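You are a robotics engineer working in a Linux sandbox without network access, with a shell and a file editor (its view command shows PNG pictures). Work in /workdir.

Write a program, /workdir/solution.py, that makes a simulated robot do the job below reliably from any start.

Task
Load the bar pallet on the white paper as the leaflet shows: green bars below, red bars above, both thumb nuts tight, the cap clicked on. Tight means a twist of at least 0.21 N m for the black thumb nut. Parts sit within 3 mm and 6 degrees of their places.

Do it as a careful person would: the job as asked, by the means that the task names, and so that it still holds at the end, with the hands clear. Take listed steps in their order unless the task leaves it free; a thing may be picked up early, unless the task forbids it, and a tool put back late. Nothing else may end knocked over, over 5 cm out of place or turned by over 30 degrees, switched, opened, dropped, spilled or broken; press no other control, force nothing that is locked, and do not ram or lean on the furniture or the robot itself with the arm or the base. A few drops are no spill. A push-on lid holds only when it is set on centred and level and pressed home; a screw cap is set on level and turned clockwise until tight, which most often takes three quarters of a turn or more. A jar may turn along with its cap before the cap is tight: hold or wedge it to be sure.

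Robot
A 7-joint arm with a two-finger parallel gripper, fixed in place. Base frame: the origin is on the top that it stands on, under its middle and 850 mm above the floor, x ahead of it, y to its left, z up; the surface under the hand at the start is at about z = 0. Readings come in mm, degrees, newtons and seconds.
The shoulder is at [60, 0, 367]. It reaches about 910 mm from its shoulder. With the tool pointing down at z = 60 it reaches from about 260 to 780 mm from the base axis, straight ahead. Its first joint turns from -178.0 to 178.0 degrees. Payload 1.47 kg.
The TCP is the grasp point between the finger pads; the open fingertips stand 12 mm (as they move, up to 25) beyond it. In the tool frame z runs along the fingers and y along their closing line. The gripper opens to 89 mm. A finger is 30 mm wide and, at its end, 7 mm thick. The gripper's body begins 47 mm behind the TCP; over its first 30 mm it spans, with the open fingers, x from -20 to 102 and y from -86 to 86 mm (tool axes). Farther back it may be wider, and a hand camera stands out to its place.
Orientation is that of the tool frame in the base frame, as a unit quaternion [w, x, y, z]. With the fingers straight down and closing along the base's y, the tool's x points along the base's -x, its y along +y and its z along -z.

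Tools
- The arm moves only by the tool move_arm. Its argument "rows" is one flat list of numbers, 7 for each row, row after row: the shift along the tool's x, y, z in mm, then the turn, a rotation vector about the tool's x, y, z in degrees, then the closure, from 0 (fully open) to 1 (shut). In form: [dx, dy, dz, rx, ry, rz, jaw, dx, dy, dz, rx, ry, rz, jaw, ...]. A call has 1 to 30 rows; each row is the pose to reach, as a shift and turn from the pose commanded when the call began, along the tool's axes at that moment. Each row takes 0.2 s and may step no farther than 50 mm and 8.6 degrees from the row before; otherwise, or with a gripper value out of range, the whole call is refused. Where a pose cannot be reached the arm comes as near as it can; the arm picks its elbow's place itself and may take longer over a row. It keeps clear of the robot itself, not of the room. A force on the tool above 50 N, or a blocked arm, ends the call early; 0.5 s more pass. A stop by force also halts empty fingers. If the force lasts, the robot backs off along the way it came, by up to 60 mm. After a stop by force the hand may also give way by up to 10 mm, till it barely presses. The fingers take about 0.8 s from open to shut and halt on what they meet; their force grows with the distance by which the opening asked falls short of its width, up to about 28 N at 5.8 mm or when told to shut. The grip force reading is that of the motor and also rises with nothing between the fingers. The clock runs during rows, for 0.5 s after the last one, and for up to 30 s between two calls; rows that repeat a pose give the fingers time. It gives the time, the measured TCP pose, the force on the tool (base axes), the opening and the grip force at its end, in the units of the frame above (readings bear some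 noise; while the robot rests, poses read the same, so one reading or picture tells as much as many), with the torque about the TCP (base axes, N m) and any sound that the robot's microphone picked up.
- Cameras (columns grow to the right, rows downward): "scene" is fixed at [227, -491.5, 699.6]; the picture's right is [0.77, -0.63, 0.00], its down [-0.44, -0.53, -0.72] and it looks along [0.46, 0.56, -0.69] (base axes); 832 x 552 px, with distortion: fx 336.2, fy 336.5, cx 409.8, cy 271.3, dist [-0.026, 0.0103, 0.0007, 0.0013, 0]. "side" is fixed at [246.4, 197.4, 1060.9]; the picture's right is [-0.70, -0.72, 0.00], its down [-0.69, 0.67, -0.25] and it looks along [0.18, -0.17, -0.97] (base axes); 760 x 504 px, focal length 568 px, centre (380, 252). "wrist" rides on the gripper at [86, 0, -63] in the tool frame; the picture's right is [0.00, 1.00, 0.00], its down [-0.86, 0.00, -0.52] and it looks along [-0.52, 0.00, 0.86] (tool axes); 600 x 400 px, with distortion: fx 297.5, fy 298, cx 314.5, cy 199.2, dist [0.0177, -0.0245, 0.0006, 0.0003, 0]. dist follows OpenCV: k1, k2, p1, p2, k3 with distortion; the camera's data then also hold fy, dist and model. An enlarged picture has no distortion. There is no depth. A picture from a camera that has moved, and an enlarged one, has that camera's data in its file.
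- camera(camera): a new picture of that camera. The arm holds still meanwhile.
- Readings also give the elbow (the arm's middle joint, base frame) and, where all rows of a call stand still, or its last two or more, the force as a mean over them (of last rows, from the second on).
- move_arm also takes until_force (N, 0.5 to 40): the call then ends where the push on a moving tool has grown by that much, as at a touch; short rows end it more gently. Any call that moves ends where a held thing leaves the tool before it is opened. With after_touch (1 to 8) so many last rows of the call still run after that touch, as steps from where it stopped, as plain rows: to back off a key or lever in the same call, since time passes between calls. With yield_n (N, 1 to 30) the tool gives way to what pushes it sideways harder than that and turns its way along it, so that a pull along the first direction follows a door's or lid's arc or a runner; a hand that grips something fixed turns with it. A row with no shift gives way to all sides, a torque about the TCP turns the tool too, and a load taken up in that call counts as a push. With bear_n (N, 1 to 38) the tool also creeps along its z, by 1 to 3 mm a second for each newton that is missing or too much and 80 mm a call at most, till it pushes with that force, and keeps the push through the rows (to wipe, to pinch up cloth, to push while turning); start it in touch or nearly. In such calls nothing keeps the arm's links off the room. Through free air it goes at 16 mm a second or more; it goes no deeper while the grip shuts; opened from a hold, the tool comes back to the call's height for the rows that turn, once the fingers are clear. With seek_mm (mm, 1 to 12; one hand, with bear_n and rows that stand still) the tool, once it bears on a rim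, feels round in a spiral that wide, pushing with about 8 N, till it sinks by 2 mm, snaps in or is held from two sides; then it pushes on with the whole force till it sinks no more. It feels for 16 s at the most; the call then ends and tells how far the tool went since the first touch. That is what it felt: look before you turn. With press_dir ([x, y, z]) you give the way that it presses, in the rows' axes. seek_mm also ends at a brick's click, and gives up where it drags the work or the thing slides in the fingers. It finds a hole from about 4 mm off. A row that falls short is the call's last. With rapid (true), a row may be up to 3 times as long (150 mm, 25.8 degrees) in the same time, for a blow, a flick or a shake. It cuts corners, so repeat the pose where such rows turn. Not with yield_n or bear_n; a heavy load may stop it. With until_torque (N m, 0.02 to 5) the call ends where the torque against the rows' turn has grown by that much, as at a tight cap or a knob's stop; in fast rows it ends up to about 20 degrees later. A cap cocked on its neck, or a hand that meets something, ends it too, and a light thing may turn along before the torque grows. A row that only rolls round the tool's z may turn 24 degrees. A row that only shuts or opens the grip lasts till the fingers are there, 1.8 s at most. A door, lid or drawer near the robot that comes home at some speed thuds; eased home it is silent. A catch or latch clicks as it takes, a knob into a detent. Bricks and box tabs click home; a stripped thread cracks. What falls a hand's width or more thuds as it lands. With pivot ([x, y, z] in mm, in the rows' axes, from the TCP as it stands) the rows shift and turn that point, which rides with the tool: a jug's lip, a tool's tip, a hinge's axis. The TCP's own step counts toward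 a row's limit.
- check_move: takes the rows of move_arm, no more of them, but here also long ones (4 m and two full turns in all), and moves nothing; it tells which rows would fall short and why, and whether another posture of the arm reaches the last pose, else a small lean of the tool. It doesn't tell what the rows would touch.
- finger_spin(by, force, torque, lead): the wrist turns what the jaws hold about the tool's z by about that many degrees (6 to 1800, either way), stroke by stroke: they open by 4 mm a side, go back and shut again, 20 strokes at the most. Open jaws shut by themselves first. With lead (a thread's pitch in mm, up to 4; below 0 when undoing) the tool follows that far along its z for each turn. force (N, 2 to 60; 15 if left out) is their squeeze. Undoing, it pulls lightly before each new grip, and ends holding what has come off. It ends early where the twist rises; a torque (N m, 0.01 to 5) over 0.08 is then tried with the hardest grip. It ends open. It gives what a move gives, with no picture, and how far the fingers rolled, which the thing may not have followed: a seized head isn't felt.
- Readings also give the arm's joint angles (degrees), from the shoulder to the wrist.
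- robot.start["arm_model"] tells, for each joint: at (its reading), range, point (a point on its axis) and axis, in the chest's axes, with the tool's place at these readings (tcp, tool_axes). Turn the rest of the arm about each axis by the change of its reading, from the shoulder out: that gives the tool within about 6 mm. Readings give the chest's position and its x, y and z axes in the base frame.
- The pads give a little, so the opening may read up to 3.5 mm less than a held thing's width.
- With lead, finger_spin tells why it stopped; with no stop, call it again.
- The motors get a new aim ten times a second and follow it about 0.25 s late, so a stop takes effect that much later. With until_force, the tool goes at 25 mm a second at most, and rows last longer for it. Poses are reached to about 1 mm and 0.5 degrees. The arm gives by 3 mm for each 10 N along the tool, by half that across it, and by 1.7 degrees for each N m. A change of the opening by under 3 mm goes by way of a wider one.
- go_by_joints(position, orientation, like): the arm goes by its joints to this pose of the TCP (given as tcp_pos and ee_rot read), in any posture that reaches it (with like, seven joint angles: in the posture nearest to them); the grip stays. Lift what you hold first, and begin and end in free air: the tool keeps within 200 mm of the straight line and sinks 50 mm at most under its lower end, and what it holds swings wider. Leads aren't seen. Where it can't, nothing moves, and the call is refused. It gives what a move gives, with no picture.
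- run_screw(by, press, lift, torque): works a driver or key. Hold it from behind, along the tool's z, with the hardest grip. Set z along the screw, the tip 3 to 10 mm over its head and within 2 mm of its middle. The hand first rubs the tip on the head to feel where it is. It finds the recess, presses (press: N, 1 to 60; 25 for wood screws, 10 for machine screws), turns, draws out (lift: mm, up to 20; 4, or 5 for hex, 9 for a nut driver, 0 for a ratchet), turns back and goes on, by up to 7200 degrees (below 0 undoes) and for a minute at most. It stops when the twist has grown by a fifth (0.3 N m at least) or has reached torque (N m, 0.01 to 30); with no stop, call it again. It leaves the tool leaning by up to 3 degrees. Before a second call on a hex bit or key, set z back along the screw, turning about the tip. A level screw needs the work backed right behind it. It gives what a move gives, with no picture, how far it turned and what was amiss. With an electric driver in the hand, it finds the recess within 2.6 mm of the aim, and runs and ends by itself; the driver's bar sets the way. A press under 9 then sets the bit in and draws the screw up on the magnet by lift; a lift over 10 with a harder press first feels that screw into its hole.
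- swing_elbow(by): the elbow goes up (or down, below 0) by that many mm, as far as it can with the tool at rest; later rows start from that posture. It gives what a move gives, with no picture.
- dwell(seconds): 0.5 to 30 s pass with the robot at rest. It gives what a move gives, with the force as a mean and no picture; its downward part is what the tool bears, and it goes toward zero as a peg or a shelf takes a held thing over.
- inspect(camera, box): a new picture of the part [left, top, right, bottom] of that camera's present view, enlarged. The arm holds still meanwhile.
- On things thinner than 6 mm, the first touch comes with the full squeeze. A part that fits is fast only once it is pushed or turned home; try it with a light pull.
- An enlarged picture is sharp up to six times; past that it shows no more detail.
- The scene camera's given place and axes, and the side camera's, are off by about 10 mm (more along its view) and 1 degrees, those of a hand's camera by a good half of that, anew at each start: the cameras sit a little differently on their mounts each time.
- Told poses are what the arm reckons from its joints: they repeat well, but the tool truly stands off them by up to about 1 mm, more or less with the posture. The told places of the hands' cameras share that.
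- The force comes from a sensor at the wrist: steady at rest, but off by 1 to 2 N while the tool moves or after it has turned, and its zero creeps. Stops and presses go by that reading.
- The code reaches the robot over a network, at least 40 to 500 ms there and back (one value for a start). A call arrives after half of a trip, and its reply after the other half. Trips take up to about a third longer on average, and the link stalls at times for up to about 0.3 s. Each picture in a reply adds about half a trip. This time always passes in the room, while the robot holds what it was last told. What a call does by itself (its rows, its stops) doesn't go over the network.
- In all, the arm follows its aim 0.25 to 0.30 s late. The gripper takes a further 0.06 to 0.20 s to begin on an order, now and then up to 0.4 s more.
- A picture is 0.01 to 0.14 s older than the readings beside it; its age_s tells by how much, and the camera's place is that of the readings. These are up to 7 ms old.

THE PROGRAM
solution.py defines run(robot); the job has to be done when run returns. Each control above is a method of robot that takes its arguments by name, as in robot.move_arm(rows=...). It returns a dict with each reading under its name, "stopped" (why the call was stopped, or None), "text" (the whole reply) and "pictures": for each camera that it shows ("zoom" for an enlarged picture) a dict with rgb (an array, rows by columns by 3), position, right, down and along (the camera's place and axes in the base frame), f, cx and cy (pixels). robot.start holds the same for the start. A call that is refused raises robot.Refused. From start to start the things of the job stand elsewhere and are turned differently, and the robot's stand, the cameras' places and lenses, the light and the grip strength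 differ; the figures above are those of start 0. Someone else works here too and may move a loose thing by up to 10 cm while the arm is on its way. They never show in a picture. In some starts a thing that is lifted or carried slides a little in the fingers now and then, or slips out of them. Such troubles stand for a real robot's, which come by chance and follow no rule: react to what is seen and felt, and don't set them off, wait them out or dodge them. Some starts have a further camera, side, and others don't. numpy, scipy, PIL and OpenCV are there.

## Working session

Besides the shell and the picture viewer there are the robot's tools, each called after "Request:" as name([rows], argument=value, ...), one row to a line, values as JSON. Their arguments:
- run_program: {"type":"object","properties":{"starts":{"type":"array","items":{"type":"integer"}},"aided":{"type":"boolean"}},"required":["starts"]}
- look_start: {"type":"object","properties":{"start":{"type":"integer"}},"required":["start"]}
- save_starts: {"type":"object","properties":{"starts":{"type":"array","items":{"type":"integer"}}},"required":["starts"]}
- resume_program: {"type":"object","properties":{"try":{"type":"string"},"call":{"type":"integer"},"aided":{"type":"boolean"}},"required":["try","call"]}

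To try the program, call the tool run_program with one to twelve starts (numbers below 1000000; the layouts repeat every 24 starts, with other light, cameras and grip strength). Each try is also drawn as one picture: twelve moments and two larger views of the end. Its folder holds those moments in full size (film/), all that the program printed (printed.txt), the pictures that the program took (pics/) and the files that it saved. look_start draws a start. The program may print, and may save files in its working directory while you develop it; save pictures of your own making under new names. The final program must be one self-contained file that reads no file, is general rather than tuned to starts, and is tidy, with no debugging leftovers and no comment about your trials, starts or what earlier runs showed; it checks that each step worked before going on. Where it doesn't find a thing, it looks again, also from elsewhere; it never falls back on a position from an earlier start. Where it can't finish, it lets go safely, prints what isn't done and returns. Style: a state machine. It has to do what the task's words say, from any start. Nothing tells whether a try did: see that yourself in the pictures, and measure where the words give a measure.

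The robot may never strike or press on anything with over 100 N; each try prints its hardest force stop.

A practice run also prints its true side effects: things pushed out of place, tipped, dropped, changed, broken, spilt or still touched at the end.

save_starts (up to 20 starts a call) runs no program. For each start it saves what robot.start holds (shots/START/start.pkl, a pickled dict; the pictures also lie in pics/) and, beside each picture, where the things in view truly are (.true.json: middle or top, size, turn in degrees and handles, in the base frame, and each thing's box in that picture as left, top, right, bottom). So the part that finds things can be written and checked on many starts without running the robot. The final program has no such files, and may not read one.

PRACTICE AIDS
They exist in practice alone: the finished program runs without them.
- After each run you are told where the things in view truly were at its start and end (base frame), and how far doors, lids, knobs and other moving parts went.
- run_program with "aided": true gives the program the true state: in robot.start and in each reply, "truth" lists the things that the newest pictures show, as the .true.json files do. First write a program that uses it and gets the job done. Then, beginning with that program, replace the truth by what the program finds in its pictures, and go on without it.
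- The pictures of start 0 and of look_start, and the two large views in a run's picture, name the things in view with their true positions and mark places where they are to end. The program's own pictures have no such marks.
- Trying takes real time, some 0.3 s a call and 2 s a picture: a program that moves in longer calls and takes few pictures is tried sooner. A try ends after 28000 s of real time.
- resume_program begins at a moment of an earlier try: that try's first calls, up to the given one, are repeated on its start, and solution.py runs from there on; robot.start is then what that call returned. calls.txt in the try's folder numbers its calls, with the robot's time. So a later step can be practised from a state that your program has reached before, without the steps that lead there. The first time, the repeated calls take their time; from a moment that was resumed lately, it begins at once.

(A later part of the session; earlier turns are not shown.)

```bash
cd /workdir; ls; wc -l src/*
```

```text
build.sh
dev.py
ex
mont.py
pics
rect.py
runs
shots
solution.py
src
src_v3
start0
tmp
tr.py
     9 src/00_head.py
    90 src/10_geometry.py
   167 src/20_parts.py
   238 src/30_vision.py
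   295 src/40_detect.py
   233 src/50_arm.py
   401 src/60_plan.py
   632 src/70_job.py
  2065 total
```

```bash
cd /workdir; cat src/70_job.py
```

```text
# ---------------------------------------------------------------- the job

SURVEY_HEIGHT = 380.0
SURE = 0.55  # the share of a part's outline that has to lie on edges
SNUG_TORQUE = 0.2
NUT_TORQUES = (0.37, 0.35, 0.32)
THREAD_PITCH = 1.5
SPIRALS = ((0.7, 2.0), (1.5, 3.2))


class State(enum.Enum):
    SURVEY = enum.auto()    # look over the whole work area
    CHOOSE = enum.auto()    # choose the leaflet's next part and a grasp
    RAISE = enum.auto()     # lift a pallet that has tipped over
    LAY = enum.auto()       # and lay it down on the paper
    SHIFT = enum.auto()     # move a pallet that stands too near the robot
    APPROACH = enum.auto()  # look closely at the part
    PICK = enum.auto()
    SET_DOWN = enum.auto()  # put it down for a better grip
    ALIGN = enum.auto()     # bring its hole over the pin
    INSERT = enum.auto()
    TIGHTEN = enum.auto()
    PRESS = enum.auto()
    CHECK = enum.auto()     # let go and see that it sits
    FINISH = enum.auto()
    END = enum.auto()


def distinct(parts):
    """The best sighting of each part."""
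    kept = []
    for part in sorted(parts, key=lambda p: -p.share):
        if not any(other.kind == part.kind and overlap(part.kind, other.pose, part.pose) for other in kept):
            kept.append(part)
    return kept


class Job:
    """The state machine: each state has its method, which returns the next state."""

    def __init__(self, robot):
        self.arm = Arm(robot)
        self.chain = self.arm.chain
        self.bench = Bench(self.chain)
        self.target = self.grasp = self.held = self.pin = self.goal = None
        self.way = None  # by which the pallet was raised
        self.clicked = False
        self.barred = []  # tool poses that didn't work
        self.tries = collections.Counter()  # visits to each state since the last part was seated

    def run(self):
        state = State.SURVEY
        while state is not State.END:
            self.tries[state] += 1
            if self.tries[state] > (4 if state is State.SURVEY else 14):
                state = State.FINISH
            state = getattr(self, "on_" + state.name.lower())()

    # Moving about

    def go(self, goal):
        """Travel through free air. Large turns are made over the middle of the work area."""
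        joints = self.chain.posture(goal)
        if joints is None:
            return False
        if abs(joints[6] - self.arm.joints[6]) > 60:
            for place, roll in ((self.arm.aim[:3, 3], self.arm.joints[6]), (goal[:3, 3], joints[6])):
                free = self.bench.open_air(place)
                if gap(free, place) > 25:
                    stop = hand_down((*free[:2], max(free[2], 200)), self.chain.bearing(free) - np.clip(roll, -160, 160))
                    self.arm.travel(stop, self.chain.posture(stop))
        return self.arm.travel(goal, joints)

    def rise(self):
        """Draw the hand back along the fingers to the cruising height."""
        if self.arm.aim[2, 3] < CRUISE - 30:
            self.arm.move(backed_off(self.arm.aim), step=25)

    def holding(self):
        return self.held is not None and abs(self.arm.opening - GRIP[self.target.kind][0]) < 5

    def lost(self):
        """The part has left the fingers: look for it."""
        self.held = None
        self.arm.grip(GRIP[self.target.kind][2])
        self.arm.shift(max(CRUISE - self.arm.aim[2, 3], 10) * UP, step=20)
        return State.SURVEY

    # Looking

    def look_from(self, station, side, height=SURVEY_HEIGHT):
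        self.go(hand_down((*station[:2], height), self.chain.bearing(station) + side))
        return self.arm.look()

    def sightings(self, view, known, cover):
        """The parts that a picture may show. Small ones count only once they have been enlarged."""
        bench, found, hunches = self.bench, [], 0
        for part in detect(view, HALF, cover):
            if self.chain.radius(part.middle) > 840 or bench.in_stack(part):
                continue
            if part.kind in ROUND:
                if any(other.kind == part.kind and gap(other.middle, part.middle) < 15 for other in known):
                    continue
                if part.share < 0.55:
                    if part.kind != bench.next_step()[0] or bench.beyond(part.middle) > 100 or hunches == 3:
                        continue
                    hunches += 1
                close = [self.arm.zoom(view, part.middle, 70)]
                part = fit_level(part.kind, part.pose, close)
                part = part if part.share > 0.8 else fit_askew(part, close)
            if part.share > 0.3 or part.kind in ROUND:
                found.append(part)
        return found

    def look_round(self, station, looks, views, seen):
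        for side, height in looks:
            views.append(self.look_from(station, side, height))
            seen += self.sightings(views[-1], seen, self.bench.cover())

    def move_over_bars(self):
        """Bring the hand above the bars, as the fixed cameras show them."""
        arm = self.arm
        leads = [pose[:3, 3] for view in arm.fixed_views() for kind in BARS for pose in guess(view, kind)[:5]]
        leads = [lead for lead in leads if self.chain.radius(lead) < 760] or [arm.aim[:3, 3]]
        station = self.chain.within(np.median(leads, 0), 330, 480)
        self.bench.stations = [station]
        for place in (arm.aim[:3, 3], station):
            arm.move(frame((*place[:2], SURVEY_HEIGHT), arm.aim[:3, :3]))

    def calibrate(self, views, seen):
        """Find how the hand camera really sits, from parts that it saw from several sides."""
        rough_mount(seen)
        parts = [Part(part.kind, part.pose) for part in distinct(seen) if part.share > 0.62 and part.kind not in ROUND]
        for reach in (5, 3) if parts else ():
            fit_together(parts, views, (8, 8, 3, 0.7, 0.7, 3), reach, mount_slack=(5, 5, 5, 0.7, 0.7, 0.7))

    def find_pallet(self, views, seen):
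        """Find the pallet in the pictures, and any of the leaflet's next parts that already sits on it."""
        bench = self.bench
        if not (bench.seated and self.see_pallet(views, [])):
            pallets = [fit_propped(fit_level("pallet", part.pose, views)) for part in distinct(seen) if part.kind == "pallet"]
            pallets = [part for part in pallets if part.share > 0.65 and part.agreed > 0.35 and part.score > 150]
            bench.pallet = max(pallets, key=lambda p: p.score, default=None) or find_tipped_pallet(views) or bench.pallet
        kind, pins = bench.next_step()
        for pin in pins if bench.pallet and not bench.tipped() and kind not in ROUND else ():
            part = fit(kind, bench.seat(kind, pin), views, (1, 1, 2, 0.5, 0.5, 2), 3, cover=bench.cover())
            if part.share > SURE and part.agreed > 0.4 and alike(part.pose, bench.seat(kind, pin), 4, 5):
                bench.seated.append((kind, pin))

    def take_stock(self, views, seen):
        """Keep the sightings of loose parts on which the pictures agree."""
        bench, cover, parts = self.bench, self.bench.cover(), []
        for first in distinct([part for part in seen if part.kind != "pallet"]):
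            if first.kind in ROUND:
                part = fit(first.kind, first.pose, views + first.views, (8, 8, 6, 1, 1, 1), 8, cover=cover)
                sure = first.share + part.agreed > (1.48 if self.tries[State.SURVEY] < 3 else 1.2)
            else:
                part = fit_level(first.kind, first.pose, views, cover)
                if part.share < SURE and first.kind == bench.next_step()[0]:
                    part = fit_askew(part, first.views + [v for v in views if v is not first.views[0]], cover)
                sure = part.share > SURE and part.agreed > 0.35
            if sure and not bench.in_stack(part):
                parts.append(part)
        bench.loose = distinct(parts)
        for part in bench.loose + [bench.pallet]:
            bench.widen(part)
        bench.grounds = [Ground(view, [part.points for part in bench.loose + [bench.pallet]]) for view in views]
        bench.tray = find_tray(bench.grounds, bench.stations[0])

    def look_closely(self, view):
        """Bring up to date the loose parts that a close picture shows; returns the target if it is there."""
        bench, target, cover = self.bench, self.target, self.bench.cover()
        kind, views = target.kind, [view]
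        found = [part for part in distinct(detect(view, {kind, *BARS}, cover)) if part.share > 0.3
                 and gap(part.middle, view.eye) < 260 and bench.beyond(part.middle) < 130 and not bench.in_stack(part)]
        near = [part for part in found if part.kind == kind and gap(part.middle, target.middle) < 25]
        if kind in ROUND:
            views = [self.arm.zoom(view, (near + [target])[0].middle, 70)]
        options = [fit(kind, pose, views, (5, 5, 2.5, 0.7, 0.7, 0.1 if kind in ROUND else 3), 4, cover=cover)
                   for pose in [part.pose for part in near] + [target.pose]]
        part = max(options, key=lambda p: p.share + (0.1 if p is options[0] else 0))
        if kind in ROUND:
            part = right_way_round(part, views, (5, 5, 3, 0.7, 0.7, 0.7))
        if (near or part.share > 0.3) and (part.share < (0.8 if kind in ROUND else SURE) or tilt_of(part.pose) > 4):
            self.arm.shift(30 * UP + 45 * unit(bench.open_air(part.middle) - part.middle + (0.1, 0, 0)) * (1, 1, 0))
            views.append(self.arm.look())
            if kind in ROUND:
                views[-1] = self.arm.zoom(views[-1], part.middle, 80)
            part = fit_askew(fit(kind, part.pose, views, (5, 5, 3, 0.7, 0.7, 2), 4, cover=cover), views, cover)
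        found = [other for other in found if other.share > (0.8 if other.kind in ROUND else SURE) and other not in near]
        there = part.share > (0.68 if kind in ROUND else 0.45)
        found += [part] * bool(there)
        bench.loose = found + [old for old in bench.loose if old is not target and not any(
            new.kind == old.kind and overlap(old.kind, old.pose, new.pose) for new in found)]
        return part if there else None

    def see_held(self, view):
        """Measure how the part sits in the fingers, also if it has slid or turned in them."""
        tool, kind = self.arm.pose, self.target.kind
        expected, axes = tool @ self.held, tool[:3, :3]
        views = [self.arm.zoom(view, expected[:3, 3], 60) if kind in ROUND else view]
        part = fit(kind, expected, views, (4, 0.8, 3, 0.3, 0.3, 0.4), 5, axes, shape=HELD_SHAPE[kind])
        settled = part.share > (0.88 if kind in BARS else 0.7)
        slides = [(0, 0)] if settled else itertools.product((0, -10, 10), (0, -9, 9, -20, 20, -35, 35, -60, 60))
        pad = tool @ frame((0, 0, 18))
        starts = [pad @ frame((x, 0, 0), turn((0, pitch, 0))) @ inverse(pad) @ expected for x, pitch in slides]
        starts += [upside_down(part)] if kind in ROUND else []
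        free = max((fit(kind, pose, views, (8, 1, 6, 3, 8, 2), 7, axes, shape=part.shape) for pose in starts),
                   key=lambda p: p.score)
        if free.score > part.score + 0.07 * abs(free.score) and not alike(free.pose, part.pose, 3, 2):
            part = free
        if part.share > 0.4:
            self.held = inverse(tool) @ part.pose
        return part

    def see_pallet(self, views, others):
        """Measure where the pallet stands, also if it has been moved; returns whether it was seen."""
        bench, known = self.bench, self.bench.pallet.pose
        in_front = [part.corners for part in others]

        def fitted(pose, reach, shape=None):
            cover = in_front + [carry(pose @ inverse(known), corners) for corners in bench.cover()]
            return fit("pallet", pose, views, (6, 6, 0.1, 0.05, 0.05, 3), reach, cover=cover, shape=shape)

        pallet = fitted(known, 5)
        if pallet.agreed < 0.75:
            loaded = loaded_shape(bench.seated)
            starts = [pose if pose[:3, 0] @ known[:3, 0] > 0 else half_turn(pose) for pose in guess(views[-1], "pallet")]
            starts = [shifted(pose, (known[2, 3] - pose[2, 3]) * UP) for pose in starts if gap(pose, known) < 130]
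            starts += [known @ frame((x, y, 0)) for x in (-40, -20, 0, 20, 40) for y in (-20, 0, 20)]
            starts += [known @ flat(x, 0, 0, yaw) @ frame((-x, 0, 0)) for x in (-82, 0, 82) for yaw in (-22, -11, 11, 22)]
            rough = sorted((fitted(pose, 12, loaded) for pose in starts), key=lambda p: -p.score)[:4]
            best = max((fitted(part.pose, 4, loaded) for part in [pallet] + rough), key=lambda p: p.score)
            pallet = fitted(best.pose, 3)
        if pallet.share > 0.5:
            bench.pallet = pallet
            bench.widen(pallet)
        return pallet.share > 0.5

    def see_on_pin(self, view, expected):
        """The part on its pin, about so far above its seat; None if it isn't there."""
        kind, seat = self.target.kind, self.bench.seat(self.target.kind, self.pin)
        views = [self.arm.zoom(view, seat[:3, 3] + expected * UP, 70) if kind in ROUND else view]
        slack = (0.7, 0.7, 6, 0.5, 0.5, 0.1 if kind in ROUND else 3)
        part = max((fit(kind, shifted(seat, lift * UP), views, slack, 4) for lift in (expected, expected + 5, 0)),
                   key=lambda p: p.share)
        return part if part.share > 0.35 and gap(part.middle, seat) < 3.5 else None

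    # The states

    def on_survey(self):
        bench, views, seen = self.bench, [], []
        first = not bench.stations
        if first:
            self.move_over_bars()
        else:
            self.arm.grip(FULL_OPENING)
        left, right = ((90, -90), (0, 165), (45, -135), (135, -45))[(self.tries[State.SURVEY] - 1) % 4]
        self.look_round(bench.stations[0], [(left, SURVEY_HEIGHT), (right, SURVEY_HEIGHT)], views, seen)
        for kinds in (("pallet",), PLATES):
            places = [part for part in seen if part.kind in kinds and part.share > 0.65]
            if places:
                bench.stations[1:] = [self.chain.within(max(places, key=lambda p: p.share).middle, 330, 520)]
                break
        looks = [(right, SURVEY_HEIGHT), (right, 210), (left, 210), (left, SURVEY_HEIGHT)]
        self.look_round(bench.stations[-1], looks, views, seen)
        if not bench.seated:
            self.calibrate(views, seen)
        self.find_pallet(views, seen)
        if bench.pallet is None:
            return State.SURVEY
        self.take_stock(views, seen)
        if len(bench.stations) < 2:
            bench.stations.append(self.chain.within(bench.pallet.middle, 330, 520))
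            return State.SURVEY
        return State.CHOOSE

    def choose_among(self, parts):
        """Make the part with the best grasp the target; returns whether any can be gripped."""
        best = np.inf
        for part in sorted(parts, key=lambda p: abs(self.chain.radius(p.middle) - 420)):
            cost, grasp = self.bench.plan(part, self.arm.aim, self.barred, best - 0.5)
< truncated lines 283-323 >
... until_force=6):
            arm.grip(0)
            self.held = bench.edge_grip(180 * ((pallet.pose @ bench.edge_side())[:3, 0] @ arm.aim[:3, 0] < 0))
            arc = [shifted(pose, 0.6 * k * UP) for k, pose in enumerate(self.way[1:-1])]
            if arm.follow(arc) and arm.move(self.way[-1], step=10, swing=2) and self.holding():
                return State.LAY
        return self.put_back()

    def put_back(self):
        """Stand the pallet where it was raised and let it lean back on to its pins."""
        arm = self.arm
        if self.holding():
            arm.move(shifted(self.way[-2], 25 * UP), step=8, swing=3)
            arm.move(shifted(self.way[-2], -5 * UP), step=3, until_force=6)
            arm.grip(GRIP["pallet"][1])
            arm.follow(self.way[-2::-1])
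        return self.lost()

    def look_past_pallet(self):
        """See the ground that the pallet hid, from several places because it is still in the way."""
        arm, bench, raised = self.arm, self.bench, self.way[-1]
        for radius, ahead in ((400, 10), (330, 50), (250, 20)):
            arm.move(frame(self.chain.within(carry(raised, (ahead, 0, -20)), radius, radius), raised[:3, :3]), step=12)
            view, pose = arm.look(), arm.pose @ self.held
            cover = [carry(pose, block((-115, -72, -2), (115, 72, 18)))]
            cover += [carry(pose, drum(x, y, [(9, 0), (9, z + 4)])) for x, y, z in PINS]
            for part in distinct(self.sightings(view, bench.loose, cover)):
                if part.kind != "pallet" and part.share > 0.8 and bench.beyond(part.middle) < 0:
                    bench.loose = distinct(bench.loose + [part])
            bench.grounds.append(Ground(view, cover + [part.points for part in bench.loose]))

    def on_lay(self):
        arm, bench = self.arm, self.bench
        self.look_past_pallet()
        berth = next((pose for pose in bench.berths(bench.berth, 100, True) if bench.can_lay(pose, self.held)), None)
        if berth is None or not self.holding():
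            return self.put_back()
        above, tool, out = bench.laying(berth, self.held)
        upright = hand_down(self.chain.within(tool[:3, 3] * (1, 1, 0) + 230 * UP, 330, 600), yaw_of(tool))
        if (arm.move(upright, step=12, swing=4) and arm.move(above, step=5, swing=2, until_force=12)
                and arm.move(shifted(tool, 16 * UP), step=5, until_force=6)):
            arm.move(shifted(tool, -10 * UP), step=2, until_force=4)
        early = arm.pose[2, 3] - tool[2, 3] > 25
        if early and self.holding():
            arm.move(above, step=8)
            arm.move(upright, step=8, swing=3)
        if early or not self.holding():
            return self.put_back()
        self.held = None
        arm.grip(GRIP["pallet"][2])
        arm.move(out, step=2, until_force=15)
        arm.shift((CRUISE - arm.aim[2, 3]) * UP, step=20)
        bench.pallet = Part("pallet", berth)
        self.tries[State.SURVEY] = 0
        return State.SURVEY

    def on_shift(self):
        arm, bench = self.arm, self.bench
        grip = bench.pin_grip(bench.berth)
        first = bench.pallet.pose
        if not (self.go(bench.over_pin(first @ grip)) and self.see_pallet([arm.look()], [])):
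            return State.SURVEY
        if not alike(first, bench.pallet.pose, 8, 4):
            return State.CHOOSE
        arm.grip(36)
        tool, goal = bench.pallet.pose @ grip, bench.berth @ grip
        if arm.move(shifted(tool, 45 * UP), step=15) and arm.move(tool, step=5, until_force=6):
            arm.grip(0)
        if 5 < arm.opening < 14:
            arm.shift(9 * UP, step=3, until_force=18)
            arm.move(shifted(goal, (arm.aim[2, 3] - goal[2, 3]) * UP), step=4, swing=1.5, until_force=15)
            arm.move(shifted(goal, -5 * UP), step=2, until_force=6)
            pose = arm.pose @ inverse(grip)
            bench.pallet = Part("pallet", flat(*pose[:2, 3], min(first[2, 3], 0), yaw_of(pose)))
        arm.grip(36)
        self.rise()
        self.tries[State.SURVEY] = 0
        return State.SURVEY

    def on_approach(self):
        arm = self.arm
        tool = self.target.pose @ self.grasp
        if arm.opening < GRIP[self.target.kind][1] - 8:
            arm.grip(GRIP[self.target.kind][1])
        if not self.go(backed_off(tool)):
            self.barred.append(tool)
            return State.CHOOSE
        hover = arm.aim
        part = self.look_closely(arm.look())
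        grasp = self.bench.plan(part, hover, self.barred)[1] if part else None
        if grasp is None:
            return State.CHOOSE
        self.target, self.grasp = part, grasp
        if not alike(backed_off(part.pose @ grasp), arm.aim, 30, 16) and not self.go(backed_off(part.pose @ grasp)):
            self.barred.append(part.pose @ grasp)
            return State.CHOOSE
        return State.PICK

    def on_pick(self):
        arm, part = self.arm, self.target
        tool = part.pose @ self.grasp
        arm.set_opening(GRIP[part.kind][1])
        if not alike(backed_off(tool), arm.aim, 8, 3):
            arm.move(backed_off(tool))
        if arm.move(tool @ frame((0, 0, -42)), step=25) and arm.can_move(tool):
            arm.move(tool, step=5, until_force=7)
        off = carry(inverse(tool), arm.pose[:3, 3])
        if alike(arm.pose, tool, 3.5, 2):
            arm.grip(0)
            self.held = frame(-off * (1, 0, 1)) @ inverse(self.grasp)
        if not self.holding():
            self.held = None
            if self.tries[State.PICK] > 1:
                self.barred.append(tool)
            arm.grip(GRIP[part.kind][1])
            self.rise()
            return State.APPROACH if self.tries[State.PICK] % 4 else State.SURVEY
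        self.bench.loose.remove(part)
        if overlap("pallet", self.bench.pallet.pose, part.pose) and not arm.shift(12 * UP, step=2, until_force=8):
            self.barred.append(tool)
            return self.lost()
        arm.move(arm.aim @ frame((0, 0, -30)), step=12)
        way_out = self.bench.way_out(Part(part.kind, arm.aim @ self.held))
        if way_out.any():
            arm.shift(way_out, step=15)
        self.rise()
        return State.ALIGN if self.bench.berth is None else State.SET_DOWN

    def on_set_down(self):
        arm, bench, kind = self.arm, self.bench, self.target.kind
        if not self.holding():
            return self.lost()
        visit = self.tries[State.SET_DOWN]
        view = self.look_from(bench.stations[visit // 2 % len(bench.stations) - 1], 90 * (-1) ** visit, 300)
        if not self.holding():
            return self.lost()
        part = self.see_held(view)
        places = bench.resting_places(kind, self.held, bench.grounds + [Ground(view, [part.corners])])
        places = [tool for tool in places if not any(alike(tool, other, 70, 30) for other in self.barred)]
        tool = next((tool for tool in places[:4] if self.go(backed_off(tool)) or not self.holding()), None)
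        if tool is None or not self.holding():
            return State.SET_DOWN
        if not (arm.can_move(tool) and arm.move(shifted(tool, 40 * UP), step=25)):
            self.barred.append(tool)
            self.rise()
            return State.SET_DOWN
        if arm.move(shifted(tool, 8 * UP), step=5, until_force=5):
            arm.move(shifted(tool, -6 * UP), step=2, until_force=4)
        if not self.holding():
            return self.lost()
        if arm.pose[2, 3] - tool[2, 3] > 14:
            self.barred.append(tool)
            self.rise()
            return State.SET_DOWN
        pose = arm.pose @ self.held
        if kind not in ROUND or tilt_of(pose) < 35:
            pose = flat(*pose[:2, 3], arm.pose[2, 3] - tool[2, 3] + HALF[kind][2], yaw_of(pose) * (kind not in ROUND))
        bench.loose.append(Part(kind, pose))
        self.held = None
        arm.grip(GRIP[kind][1])
        self.rise()
        return State.CHOOSE

    def on_align(self):
        arm, bench, kind = self.arm, self.bench, self.target.kind
        if not self.holding():
            return self.lost()
        if not square(kind, inverse(self.held)):
            return State.SET_DOWN
        cost, self.pin, goal = bench.placing(kind, self.held, bench.next_step()[1], bench.obstacles())
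        if cost == np.inf:
            return State.SET_DOWN
        hover = hover_over(goal, kind, self.held)
        if kind in PLATES:
            hover = bench.beside(hover)
        if not (alike(hover, arm.aim, 30, 16) or self.go(shifted(hover, 20 * UP))) or not arm.move(hover):
            return State.SET_DOWN if self.tries[State.ALIGN] % 3 == 0 else State.ALIGN
        view = arm.look()
        if not self.holding():
            return self.lost()
        part = self.see_held(view)
        if part.share < 0.4:
            return State.SET_DOWN
        if not self.see_pallet([view], [part]):
            view = self.look_from(bench.stations[-1], 90 * (-1) ** self.tries[State.ALIGN])
            self.see_pallet([view], [Part(kind, arm.pose @ self.held)])
            return State.ALIGN
        seat = bench.seat(kind, self.pin)
        if kind in ROUND:
            seat = seat @ flat(0, 0, 0, yaw_of(inverse(seat) @ part.pose))
        self.goal = seat @ inverse(self.held)
        if not (alike(self.goal, goal, 7, 3) and square(kind, inverse(self.held))):
            return State.ALIGN
        return State.INSERT if kind not in PLATES or arm.move(hover_over(self.goal, kind, self.held)) else State.ALIGN

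    def on_insert(self):
        arm, kind, goal = self.arm, self.target.kind, self.goal
        entry = PINS[0 if kind in PLATES else self.pin][2] - self.bench.seat(kind, self.pin)[2, 3] + HALF[kind][2]
        arm.move(shifted(goal, (entry + 5) * UP), step=8)
        height, stalls = np.inf, 0
        for attempt in range(6):
            push = 4 if kind in ROUND else 11 if attempt else 7
            fast = kind not in ROUND and arm.aim[2, 3] > goal[2, 3] + 9
            touched = fast and not arm.move(shifted(goal, 6 * UP), step=5, until_force=push)
            touched = touched or not arm.move(shifted(goal, -5 * UP), step=2, until_force=push)
            if not self.holding():
                return self.lost()
            before, height = height, arm.pose[2, 3] - goal[2, 3]
            stalls = stalls + 1 if before - height < 3 else 0
            if not touched or height > entry + 4:
                break
            if kind in ROUND and height < entry - 3:
                return State.TIGHTEN if kind == "nut" else State.PRESS
            if kind not in ROUND and (abs(height) < 3.5 or (stalls and height < entry - 2 * HALF[kind][2] - 3)):
                return State.CHECK
            if stalls == len(SPIRALS):
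                break
            arm.wiggle(*SPIRALS[stalls])
            arm.shift(3.4 * UP)
        return self.draw_off()

    def draw_off(self):
        """Lift the part off the pin for another try; one that binds is let go, so as not to drag the pallet."""
        arm = self.arm
        lift = hover_over(self.goal, self.target.kind, self.held)[2, 3] - arm.aim[2, 3]
        arm.shift(min(lift, 4) * UP)
        return State.ALIGN if arm.shift(max(lift - 4, 1) * UP, step=5, until_force=9) else State.CHECK

    def on_tighten(self):
        """Turn the nut down, gripping it anew each time at the height at which it is seen."""
        arm, bench = self.arm, self.bench
        self.held, height, tight = None, 8.0, False
        for _ in range(8):
            seat = bench.seat("nut", self.pin)[:3, 3]
            arm.grip(GRIP["nut"][1])
            if gap(arm.aim, seat) < 10:
                arm.unwind(WOUND)
            arm.shift(25 * UP)
            grip = hand_down((0, 0, tip_reach(GRIP["nut"][0]) - 4), self.chain.bearing(seat) - WOUND)
            self.go(shifted(grip, seat + (height + 28) * UP))
            view = arm.look()
            self.see_pallet([view], [Part("nut", frame(seat + height * UP))])
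            nut = self.see_on_pin(view, height)
            if nut is None:
                return self.lost()
            height = nut.middle[2] - seat[2]
            if tight and height < 2:
                return State.CHECK
            arm.move(shifted(grip, bench.seat("nut", self.pin)[:3, 3] + height * UP), step=5, until_force=7)
            snug = arm.spin(np.clip(360 * height / THREAD_PITCH + 400, 400, 1500), SNUG_TORQUE, THREAD_PITCH)
            height = max(height - arm.reading.get("fingers rolled", 0) / 360 * THREAD_PITCH, 0)
            # The last strokes are short, because little more than this twist turns the pallet along.
            tight = snug and any(arm.spin(12, torque) for torque in NUT_TORQUES)
        return State.FINISH

    def on_press(self):
        arm = self.arm
        arm.heard = ""
        for push in (24, 32, 39):
            arm.move(shifted(self.goal, -14 * UP), step=2, until_force=push)
            if "snap" in arm.heard or "click" in arm.heard:
                self.clicked = True
                arm.shift((arm.pose[2, 3] - arm.aim[2, 3]) * UP)
                return State.CHECK
            arm.shift(3 * UP)
        arm.shift(30 * UP, step=8)
        return State.ALIGN

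    def on_check(self):
        arm, bench, kind = self.arm, self.bench, self.target.kind
        self.held = None
        if arm.opening < GRIP[kind][2] - 2:
            arm.grip(GRIP[kind][2])
        arm.shift(max(CRUISE - arm.aim[2, 3], 10) * UP, step=20)
        seat = bench.seat(kind, self.pin)
        if gap(arm.aim, seat) > 70:
            self.go(hand_down((*seat[:2, 3], CRUISE), self.chain.bearing(seat[:3, 3]) + 90))
        view = arm.look()
        self.see_pallet([view], [Part(kind, seat)])
        part = self.see_on_pin(view, 0)
        if part is None or abs(part.middle[2] - bench.seat(kind, self.pin)[2, 3]) > (3 if kind in ROUND else 7):
            return State.TIGHTEN if part and kind == "nut" else State.SURVEY
        bench.seated.append((kind, self.pin))
        self.barred = []
        self.tries.clear()
        return State.CHOOSE

    def on_finish(self):
        """Let go of anything still held, draw the hand clear and tell how far the job got."""
        arm = self.arm
        if self.holding() and self.target.kind == "pallet":
            self.put_back()
        if self.holding():
            self.on_set_down()
        if self.holding():
            arm.shift(-arm.aim[2, 3] * UP, step=5, until_force=5)
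            arm.grip(GRIP[self.target.kind][1])
        if arm.aim[2, 3] < 220:
            arm.shift((220 - arm.aim[2, 3]) * UP, step=25)
        missing = collections.Counter(kind for kind, _, pins in LEAFLET for pin in pins
                                      if (kind, pin) not in self.bench.seated)
        if missing:
            print("Not done. Still to put on:", ", ".join(f"{count} x {kind}" for kind, count in missing.items()))
        else:
            print("Done: the pallet is loaded, both nuts are tight and the cap has clicked on.")
        return State.END


def run(robot):
    Job(robot).run()
```

```bash
cd /workdir; sed -n 278,330p src/70_job.py; cat src/50_arm.py
```

```text
    def choose_among(self, parts):
        """Make the part with the best grasp the target; returns whether any can be gripped."""
        best = np.inf
        for part in sorted(parts, key=lambda p: abs(self.chain.radius(p.middle) - 420)):
            cost, grasp = self.bench.plan(part, self.arm.aim, self.barred, best - 0.5)
            if grasp is not None:
                best, self.grasp, self.target = cost, grasp, part
        return best < np.inf

    def on_choose(self):
        bench = self.bench
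        kind, pins = bench.next_step()
        if kind is None:
            return State.FINISH
        bench.berth = bench.find_berth()
        if bench.berth is not None and self.choose_among(bench.lying_at(bench.berth, 14)):
            return State.APPROACH
        if bench.tipped():
            return State.SURVEY if bench.berth is None else State.RAISE
        if bench.berth is not None and self.tries[State.SHIFT] < 3:
            return State.SHIFT
        bench.berth = None
        parts = [part for part in bench.loose if part.kind == kind]
        for part, pin in itertools.product(parts, pins) if kind == "nut" or self.clicked else ():
            if gap(part.middle, bench.seat(kind, pin)) < 7 and part.middle[2] > bench.seat(kind, pin)[2, 3] - 8:
                self.target, self.pin = part, pin
                bench.loose.remove(part)
                return State.TIGHTEN if kind == "nut" else State.CHECK
        in_the_way = [part for part in parts if overlap("pallet", bench.pallet.pose, part.pose)]
        if self.choose_among(in_the_way) or self.choose_among([part for part in parts if part not in in_the_way]):
            return State.APPROACH
        self.barred = []
        return State.SURVEY

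    def on_raise(self):
        arm, bench = self.arm, self.bench
        self.target, self.way = bench.pallet, bench.raising()
        if self.way is None or not self.go(self.way[0] @ frame((0, 0, -90))):
            return State.SURVEY
        pallet = fit("pallet", bench.pallet.pose, [arm.look()] + bench.pallet.views, (3, 3, 2, 2, 2, 2), 3)
        if fit("pallet", pallet.pose, pallet.views[:1], (2, 2, 2, 1, 1, 1), 4).share < 0.4:
            return State.SURVEY
        bench.pallet = pallet
        self.way = bench.raising() or self.way
        arm.grip(GRIP["pallet"][1])
        if arm.move(self.way[0] @ frame((0, 0, -60)), step=12) and arm.move(self.way[0], step=5, until_force=6):
            arm.grip(0)
            self.held = bench.edge_grip(180 * ((pallet.pose @ bench.edge_side())[:3, 0] @ arm.aim[:3, 0] < 0))
            arc = [shifted(pose, 0.6 * k * UP) for k, pose in enumerate(self.way[1:-1])]
            if arm.follow(arc) and arm.move(self.way[-1], step=10, swing=2) and self.holding():
                return State.LAY
        return self.put_back()

# ---------------------------------------------------------------- the arm

class Chain:
    """The arm's kinematics, from the model that the robot tells."""

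    def __init__(self, start):
        model, chest = start["arm_model"], np.array(start["chest position"], float)
        self.zero = np.array(model["at"], float)
        self.limits = np.array(model["range"], float) + (4, -4)
        self.limits[3] = (26, 178)
        self.points = np.array(model["point"], float) + chest
        self.axes = unit(np.array(model["axis"], float))
        self.tool = frame(model["tcp"] + chest, Rotation.from_matrix(np.array(model["tool_axes"]).T).as_matrix())
        self.shoulder = self.points[0]

    def forward(self, joints):
        """Tool pose, and a point on each joint's axis with that axis."""
        rotation, shift, points, axes = np.eye(3), np.zeros(3), [], []
        for point, axis, angle in zip(self.points, self.axes, joints - self.zero):
            points.append(rotation @ point + shift)
            axes.append(rotation @ axis)
            rotation = rotation @ turn(axis * angle)
            shift = points[-1] - rotation @ point
        return frame(shift, rotation) @ self.tool, np.array(points), np.array(axes)

    def solve(self, goal, like, weights=(0.05, 0.05, 1, 0.05, 0.3, 0.05, 0.02)):
        """Joint angles for a tool pose, in a posture near `like`; None if there are none."""
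        joints = np.clip(like, *self.limits.T)
        for count in range(45):
            pose, points, axes = self.forward(joints)
            miss = np.r_[(goal[:3, 3] - pose[:3, 3]) / 300, np.radians(turn_of(goal[:3, :3] @ pose[:3, :3].T))]
            if count > 12 and np.linalg.norm(miss) < 3e-4:
                return joints
            slopes = np.vstack([np.cross(axes, pose[:3, 3] - points).T / 300, axes.T])
            pull = np.square(weights) * (3e-3 if count < 12 else 0.0)
            stiff = pull + (2e-3 if count < 12 else 2e-4)
            for _ in range(3):
                step = np.degrees(np.linalg.solve(slopes.T @ slopes + np.diag(stiff),
                                                  slopes.T @ miss + pull * np.radians(like - joints)))
                stuck = ((joints <= self.limits[:, 0]) & (step < -1e-3)) | ((joints >= self.limits[:, 1]) & (step > 1e-3))
                if not stuck.any():
                    break
                stiff = stiff + 1e4 * stuck
            joints = np.clip(joints + step * min(1, 25 / max(np.abs(step).max(), 1e-9)), *self.limits.T)
        return None

    def radius(self, point):
        return gap(point, self.shoulder)

    def bearing(self, point):
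        return np.degrees(np.arctan2(*(point - self.shoulder)[1::-1]))

    def within(self, point, near, far):
        """The nearest point in a ring round the base."""
        ring = self.shoulder + np.clip(self.radius(point), near, far) * heading(self.bearing(point))
        return np.array([ring[0], ring[1], point[2]])

    def posture(self, goal):
        """Joint angles for a tool pose with the elbow up and near the line to the hand, or None."""
        wrist = goal[:3, 3] - 270 * goal[:3, 2]
        radius = self.radius(wrist)
        lean, bend = (np.interp(radius, (200, 700), ends) for ends in ((5, 55), (155, 60)))
        for swing in (0, 25) if 190 < radius < 240 else (0,):
            like = np.array([self.bearing(wrist), lean, swing, bend, swing, 35, 0])
            like[6] = wrap(yaw_of(self.forward(like)[0]) - yaw_of(goal))
            joints = self.solve(goal, like)
            if joints is not None:
                points = self.forward(joints)[1] - self.shoulder
                swung = abs(points[3] @ unit(np.cross(points[4], UP)))
                if swung < 150 and np.hypot(*points[4, :2]) > 138 and abs(joints[4]) < 80:
                    return joints
        return None

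    def legs(self, start, end, depth=3):
        """Postures to pass through so that the tool keeps near the straight line, but off the base."""
        a, b = self.forward(start)[0], self.forward(end)[0]
        least = min(self.radius(a), self.radius(b), 330)

        def on_line(share):
            return self.within(a[:3, 3] + share * (b[:3, 3] - a[:3, 3]), least, np.inf)

        strays = False
        for share in (0.25, 0.5, 0.75):
            pose = self.forward(start + share * (end - start))[0]
            off = pose[:3, 3] - on_line(share)
            lean = np.linalg.norm(pose[:3, 2] - (a[:3, 2] + share * (b[:3, 2] - a[:3, 2])))
            strays |= np.linalg.norm(off) > 45 or off[2] < -10 or lean > 0.17
        if depth and strays:
            like = (start + end) / 2
            pose = self.forward(like)[0]
            level = turn(np.degrees(np.cross(pose[:3, 2], unit(a[:3, 2] + b[:3, 2])))) @ pose[:3, :3]
            middle = self.solve(frame(on_line(0.5), level), like, np.ones(7))
            if middle is not None:
                return self.legs(start, middle, depth - 1) + self.legs(middle, end, depth - 1)
        return [end]


class Arm:
    """The robot's calls, in base-frame poses. `aim` is the pose that it was last told."""

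    def __init__(self, robot):
        self.robot, self.reading = robot, robot.start
        self.chain = Chain(robot.start)
        self.aim = self.pose
        self.closure = 0.0
        self.mount = np.eye(4)
        self.heard = ""

    @property
    def pose(self):
        w, x, y, z = self.reading["ee_rot"]
        return frame(self.reading["tcp_pos"], Rotation.from_quat([x, y, z, w]).as_matrix())

    @property
    def joints(self):
        return np.array(self.reading["joint angles"], float)

    @property
    def opening(self):
        return self.reading["opening"]

    @property
    def force(self):
        return np.array(self.reading["force"], float)

    def call(self, name, **arguments):
        self.reading = getattr(self.robot, name)(**arguments)
        self.heard += " " + str(self.reading.get("heard", ""))
        return self.reading["stopped"]

    def rows(self, goal, step=35.0, swing=7.0):
        change = inverse(self.aim) @ goal
        whole = np.r_[change[:3, 3], turn_of(change)]
        count = int(max(1, np.ceil(np.linalg.norm(whole[:3]) / step), np.ceil(np.linalg.norm(whole[3:]) / swing)))
        return [[*(whole * k / count), self.closure] for k in range(1, count + 1)]

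    def move(self, goal, step=35.0, swing=7.0, **guard):
        """Move straight to a pose; returns whether the move ran to its end."""
        while True:
            rows = self.rows(goal, step, swing)
            begin, last = self.aim, np.array(rows[:30][-1])
            stopped = self.call("move_arm", rows=[float(v) for row in rows[:30] for v in row], **guard)
            self.aim = begin @ frame(last[:3], turn(last[3:6]))
            if stopped and "row's line" in stopped:
                way = self.aim[:3, 3] - begin[:3, 3]
                share = np.clip((self.pose[:3, 3] - begin[:3, 3]) @ way / max(way @ way, 1e-6), 0, 1)
                self.aim = begin @ frame(share * last[:3], turn(share * last[3:6]))
            elif stopped or np.linalg.norm(self.aim[:3, 3] - self.pose[:3, 3]) > 6:
                self.aim = self.pose
                return False
            if stopped or len(rows) <= 30:
                return not stopped

    def shift(self, by, **how):
        return self.move(shifted(self.aim, by), **how)

    def unwind(self, angle):
        """Roll the hand till the last joint stands at an angle."""
        part = (angle - self.joints[6]) / 2
        for _ in range(2):
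            self.move(self.aim @ flat(0, 0, 0, part), swing=20)

    def can_move(self, goal):
        reply = self.robot.check_move(rows=[float(v) for row in self.rows(goal, 45.0, 8.0)[:30] for v in row])
        return "fall short" not in reply["text"] or str(reply.get("would fall short")).startswith("no")

    def travel(self, goal, joints):
        """Go by the joints through free air; returns whether the arm got there."""
        legs = self.chain.legs(self.joints, joints)
        for leg in legs:
            pose = goal if leg is legs[-1] else self.chain.forward(leg)[0]
            x, y, z, w = Rotation.from_matrix(pose[:3, :3]).as_quat()
            try:
                stopped = self.call("go_by_joints", position=pose[:3, 3].tolist(), orientation=[w, x, y, z],
                                    like=leg.tolist())
            except self.robot.Refused:
                if leg is legs[-1]:
                    return False
                continue
            self.aim = self.pose if stopped else pose
            if stopped:
                return False
        return True

    def follow(self, poses):
        """Pass through poses, one row for each; returns whether the move ran to its end."""
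        changes = [inverse(self.aim) @ pose for pose in poses]
        stopped = self.call("move_arm", rows=[float(v) for change in changes
                                              for v in (*change[:3, 3], *turn_of(change), self.closure)])
        arrived = not stopped and np.linalg.norm(poses[-1][:3, 3] - self.pose[:3, 3]) < 10
        self.aim = poses[-1] if arrived else self.pose
        return arrived

    def wiggle(self, first, last):
        """Press down lightly and feel round in a spiral between two radii, so that a hole finds its pin."""
        spiral = [radius * heading(45 * k) - depth * UP
                  for k, (radius, depth) in enumerate(np.linspace((first, 1.0), (last, 2.4), 28))]
        self.follow([shifted(self.aim, shift) for shift in spiral + [-2.4 * UP] * 2])

    def spin(self, degrees, torque, lead=0):
        """Turn what stands between the fingers clockwise; returns whether the twist rose to the torque."""
        stopped = self.call("finger_spin", by=int(degrees), torque=torque,
                            **({"force": 9, "lead": lead} if lead else {}))
        self.aim = self.pose
        return "torque asked for" in (stopped or "")

    def set_opening(self, opening):
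        """The opening that the fingers take during the next move."""
        self.closure = float(np.clip(1 - opening / FULL_OPENING, 0, 1))

    def grip(self, opening):
        self.set_opening(opening)
        self.call("move_arm", rows=[0, 0, 0, 0, 0, 0, self.closure])

    def look(self, box=None):
        """A picture of the hand camera, or an enlarged part of it."""
        if box is None:
            self.call("dwell", seconds=0.5)
            picture = self.robot.camera(camera="wrist")["pictures"]["wrist"]
        else:
            picture = self.robot.inspect(camera="wrist", box=[int(v) for v in box])["pictures"]["zoom"]
        return View(picture, self.mount, self.pose, self.opening)

    def zoom(self, view, point, size):
        """Enlarge so many millimetres round a point of the view just taken."""
        half = np.clip(size * view.scale(point) / 2, 34, view.height / 2) * np.array([view.width / view.height, 1])
        middle = np.clip(view.project(point), half, (view.width, view.height) - half)
        return self.look(np.r_[middle - half, middle + half].round())

    def fixed_views(self):
        names = [name for name in self.robot.start["pictures"] if name != "wrist"]
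        return [View(self.robot.camera(camera=name)["pictures"][name]) for name in names]
```

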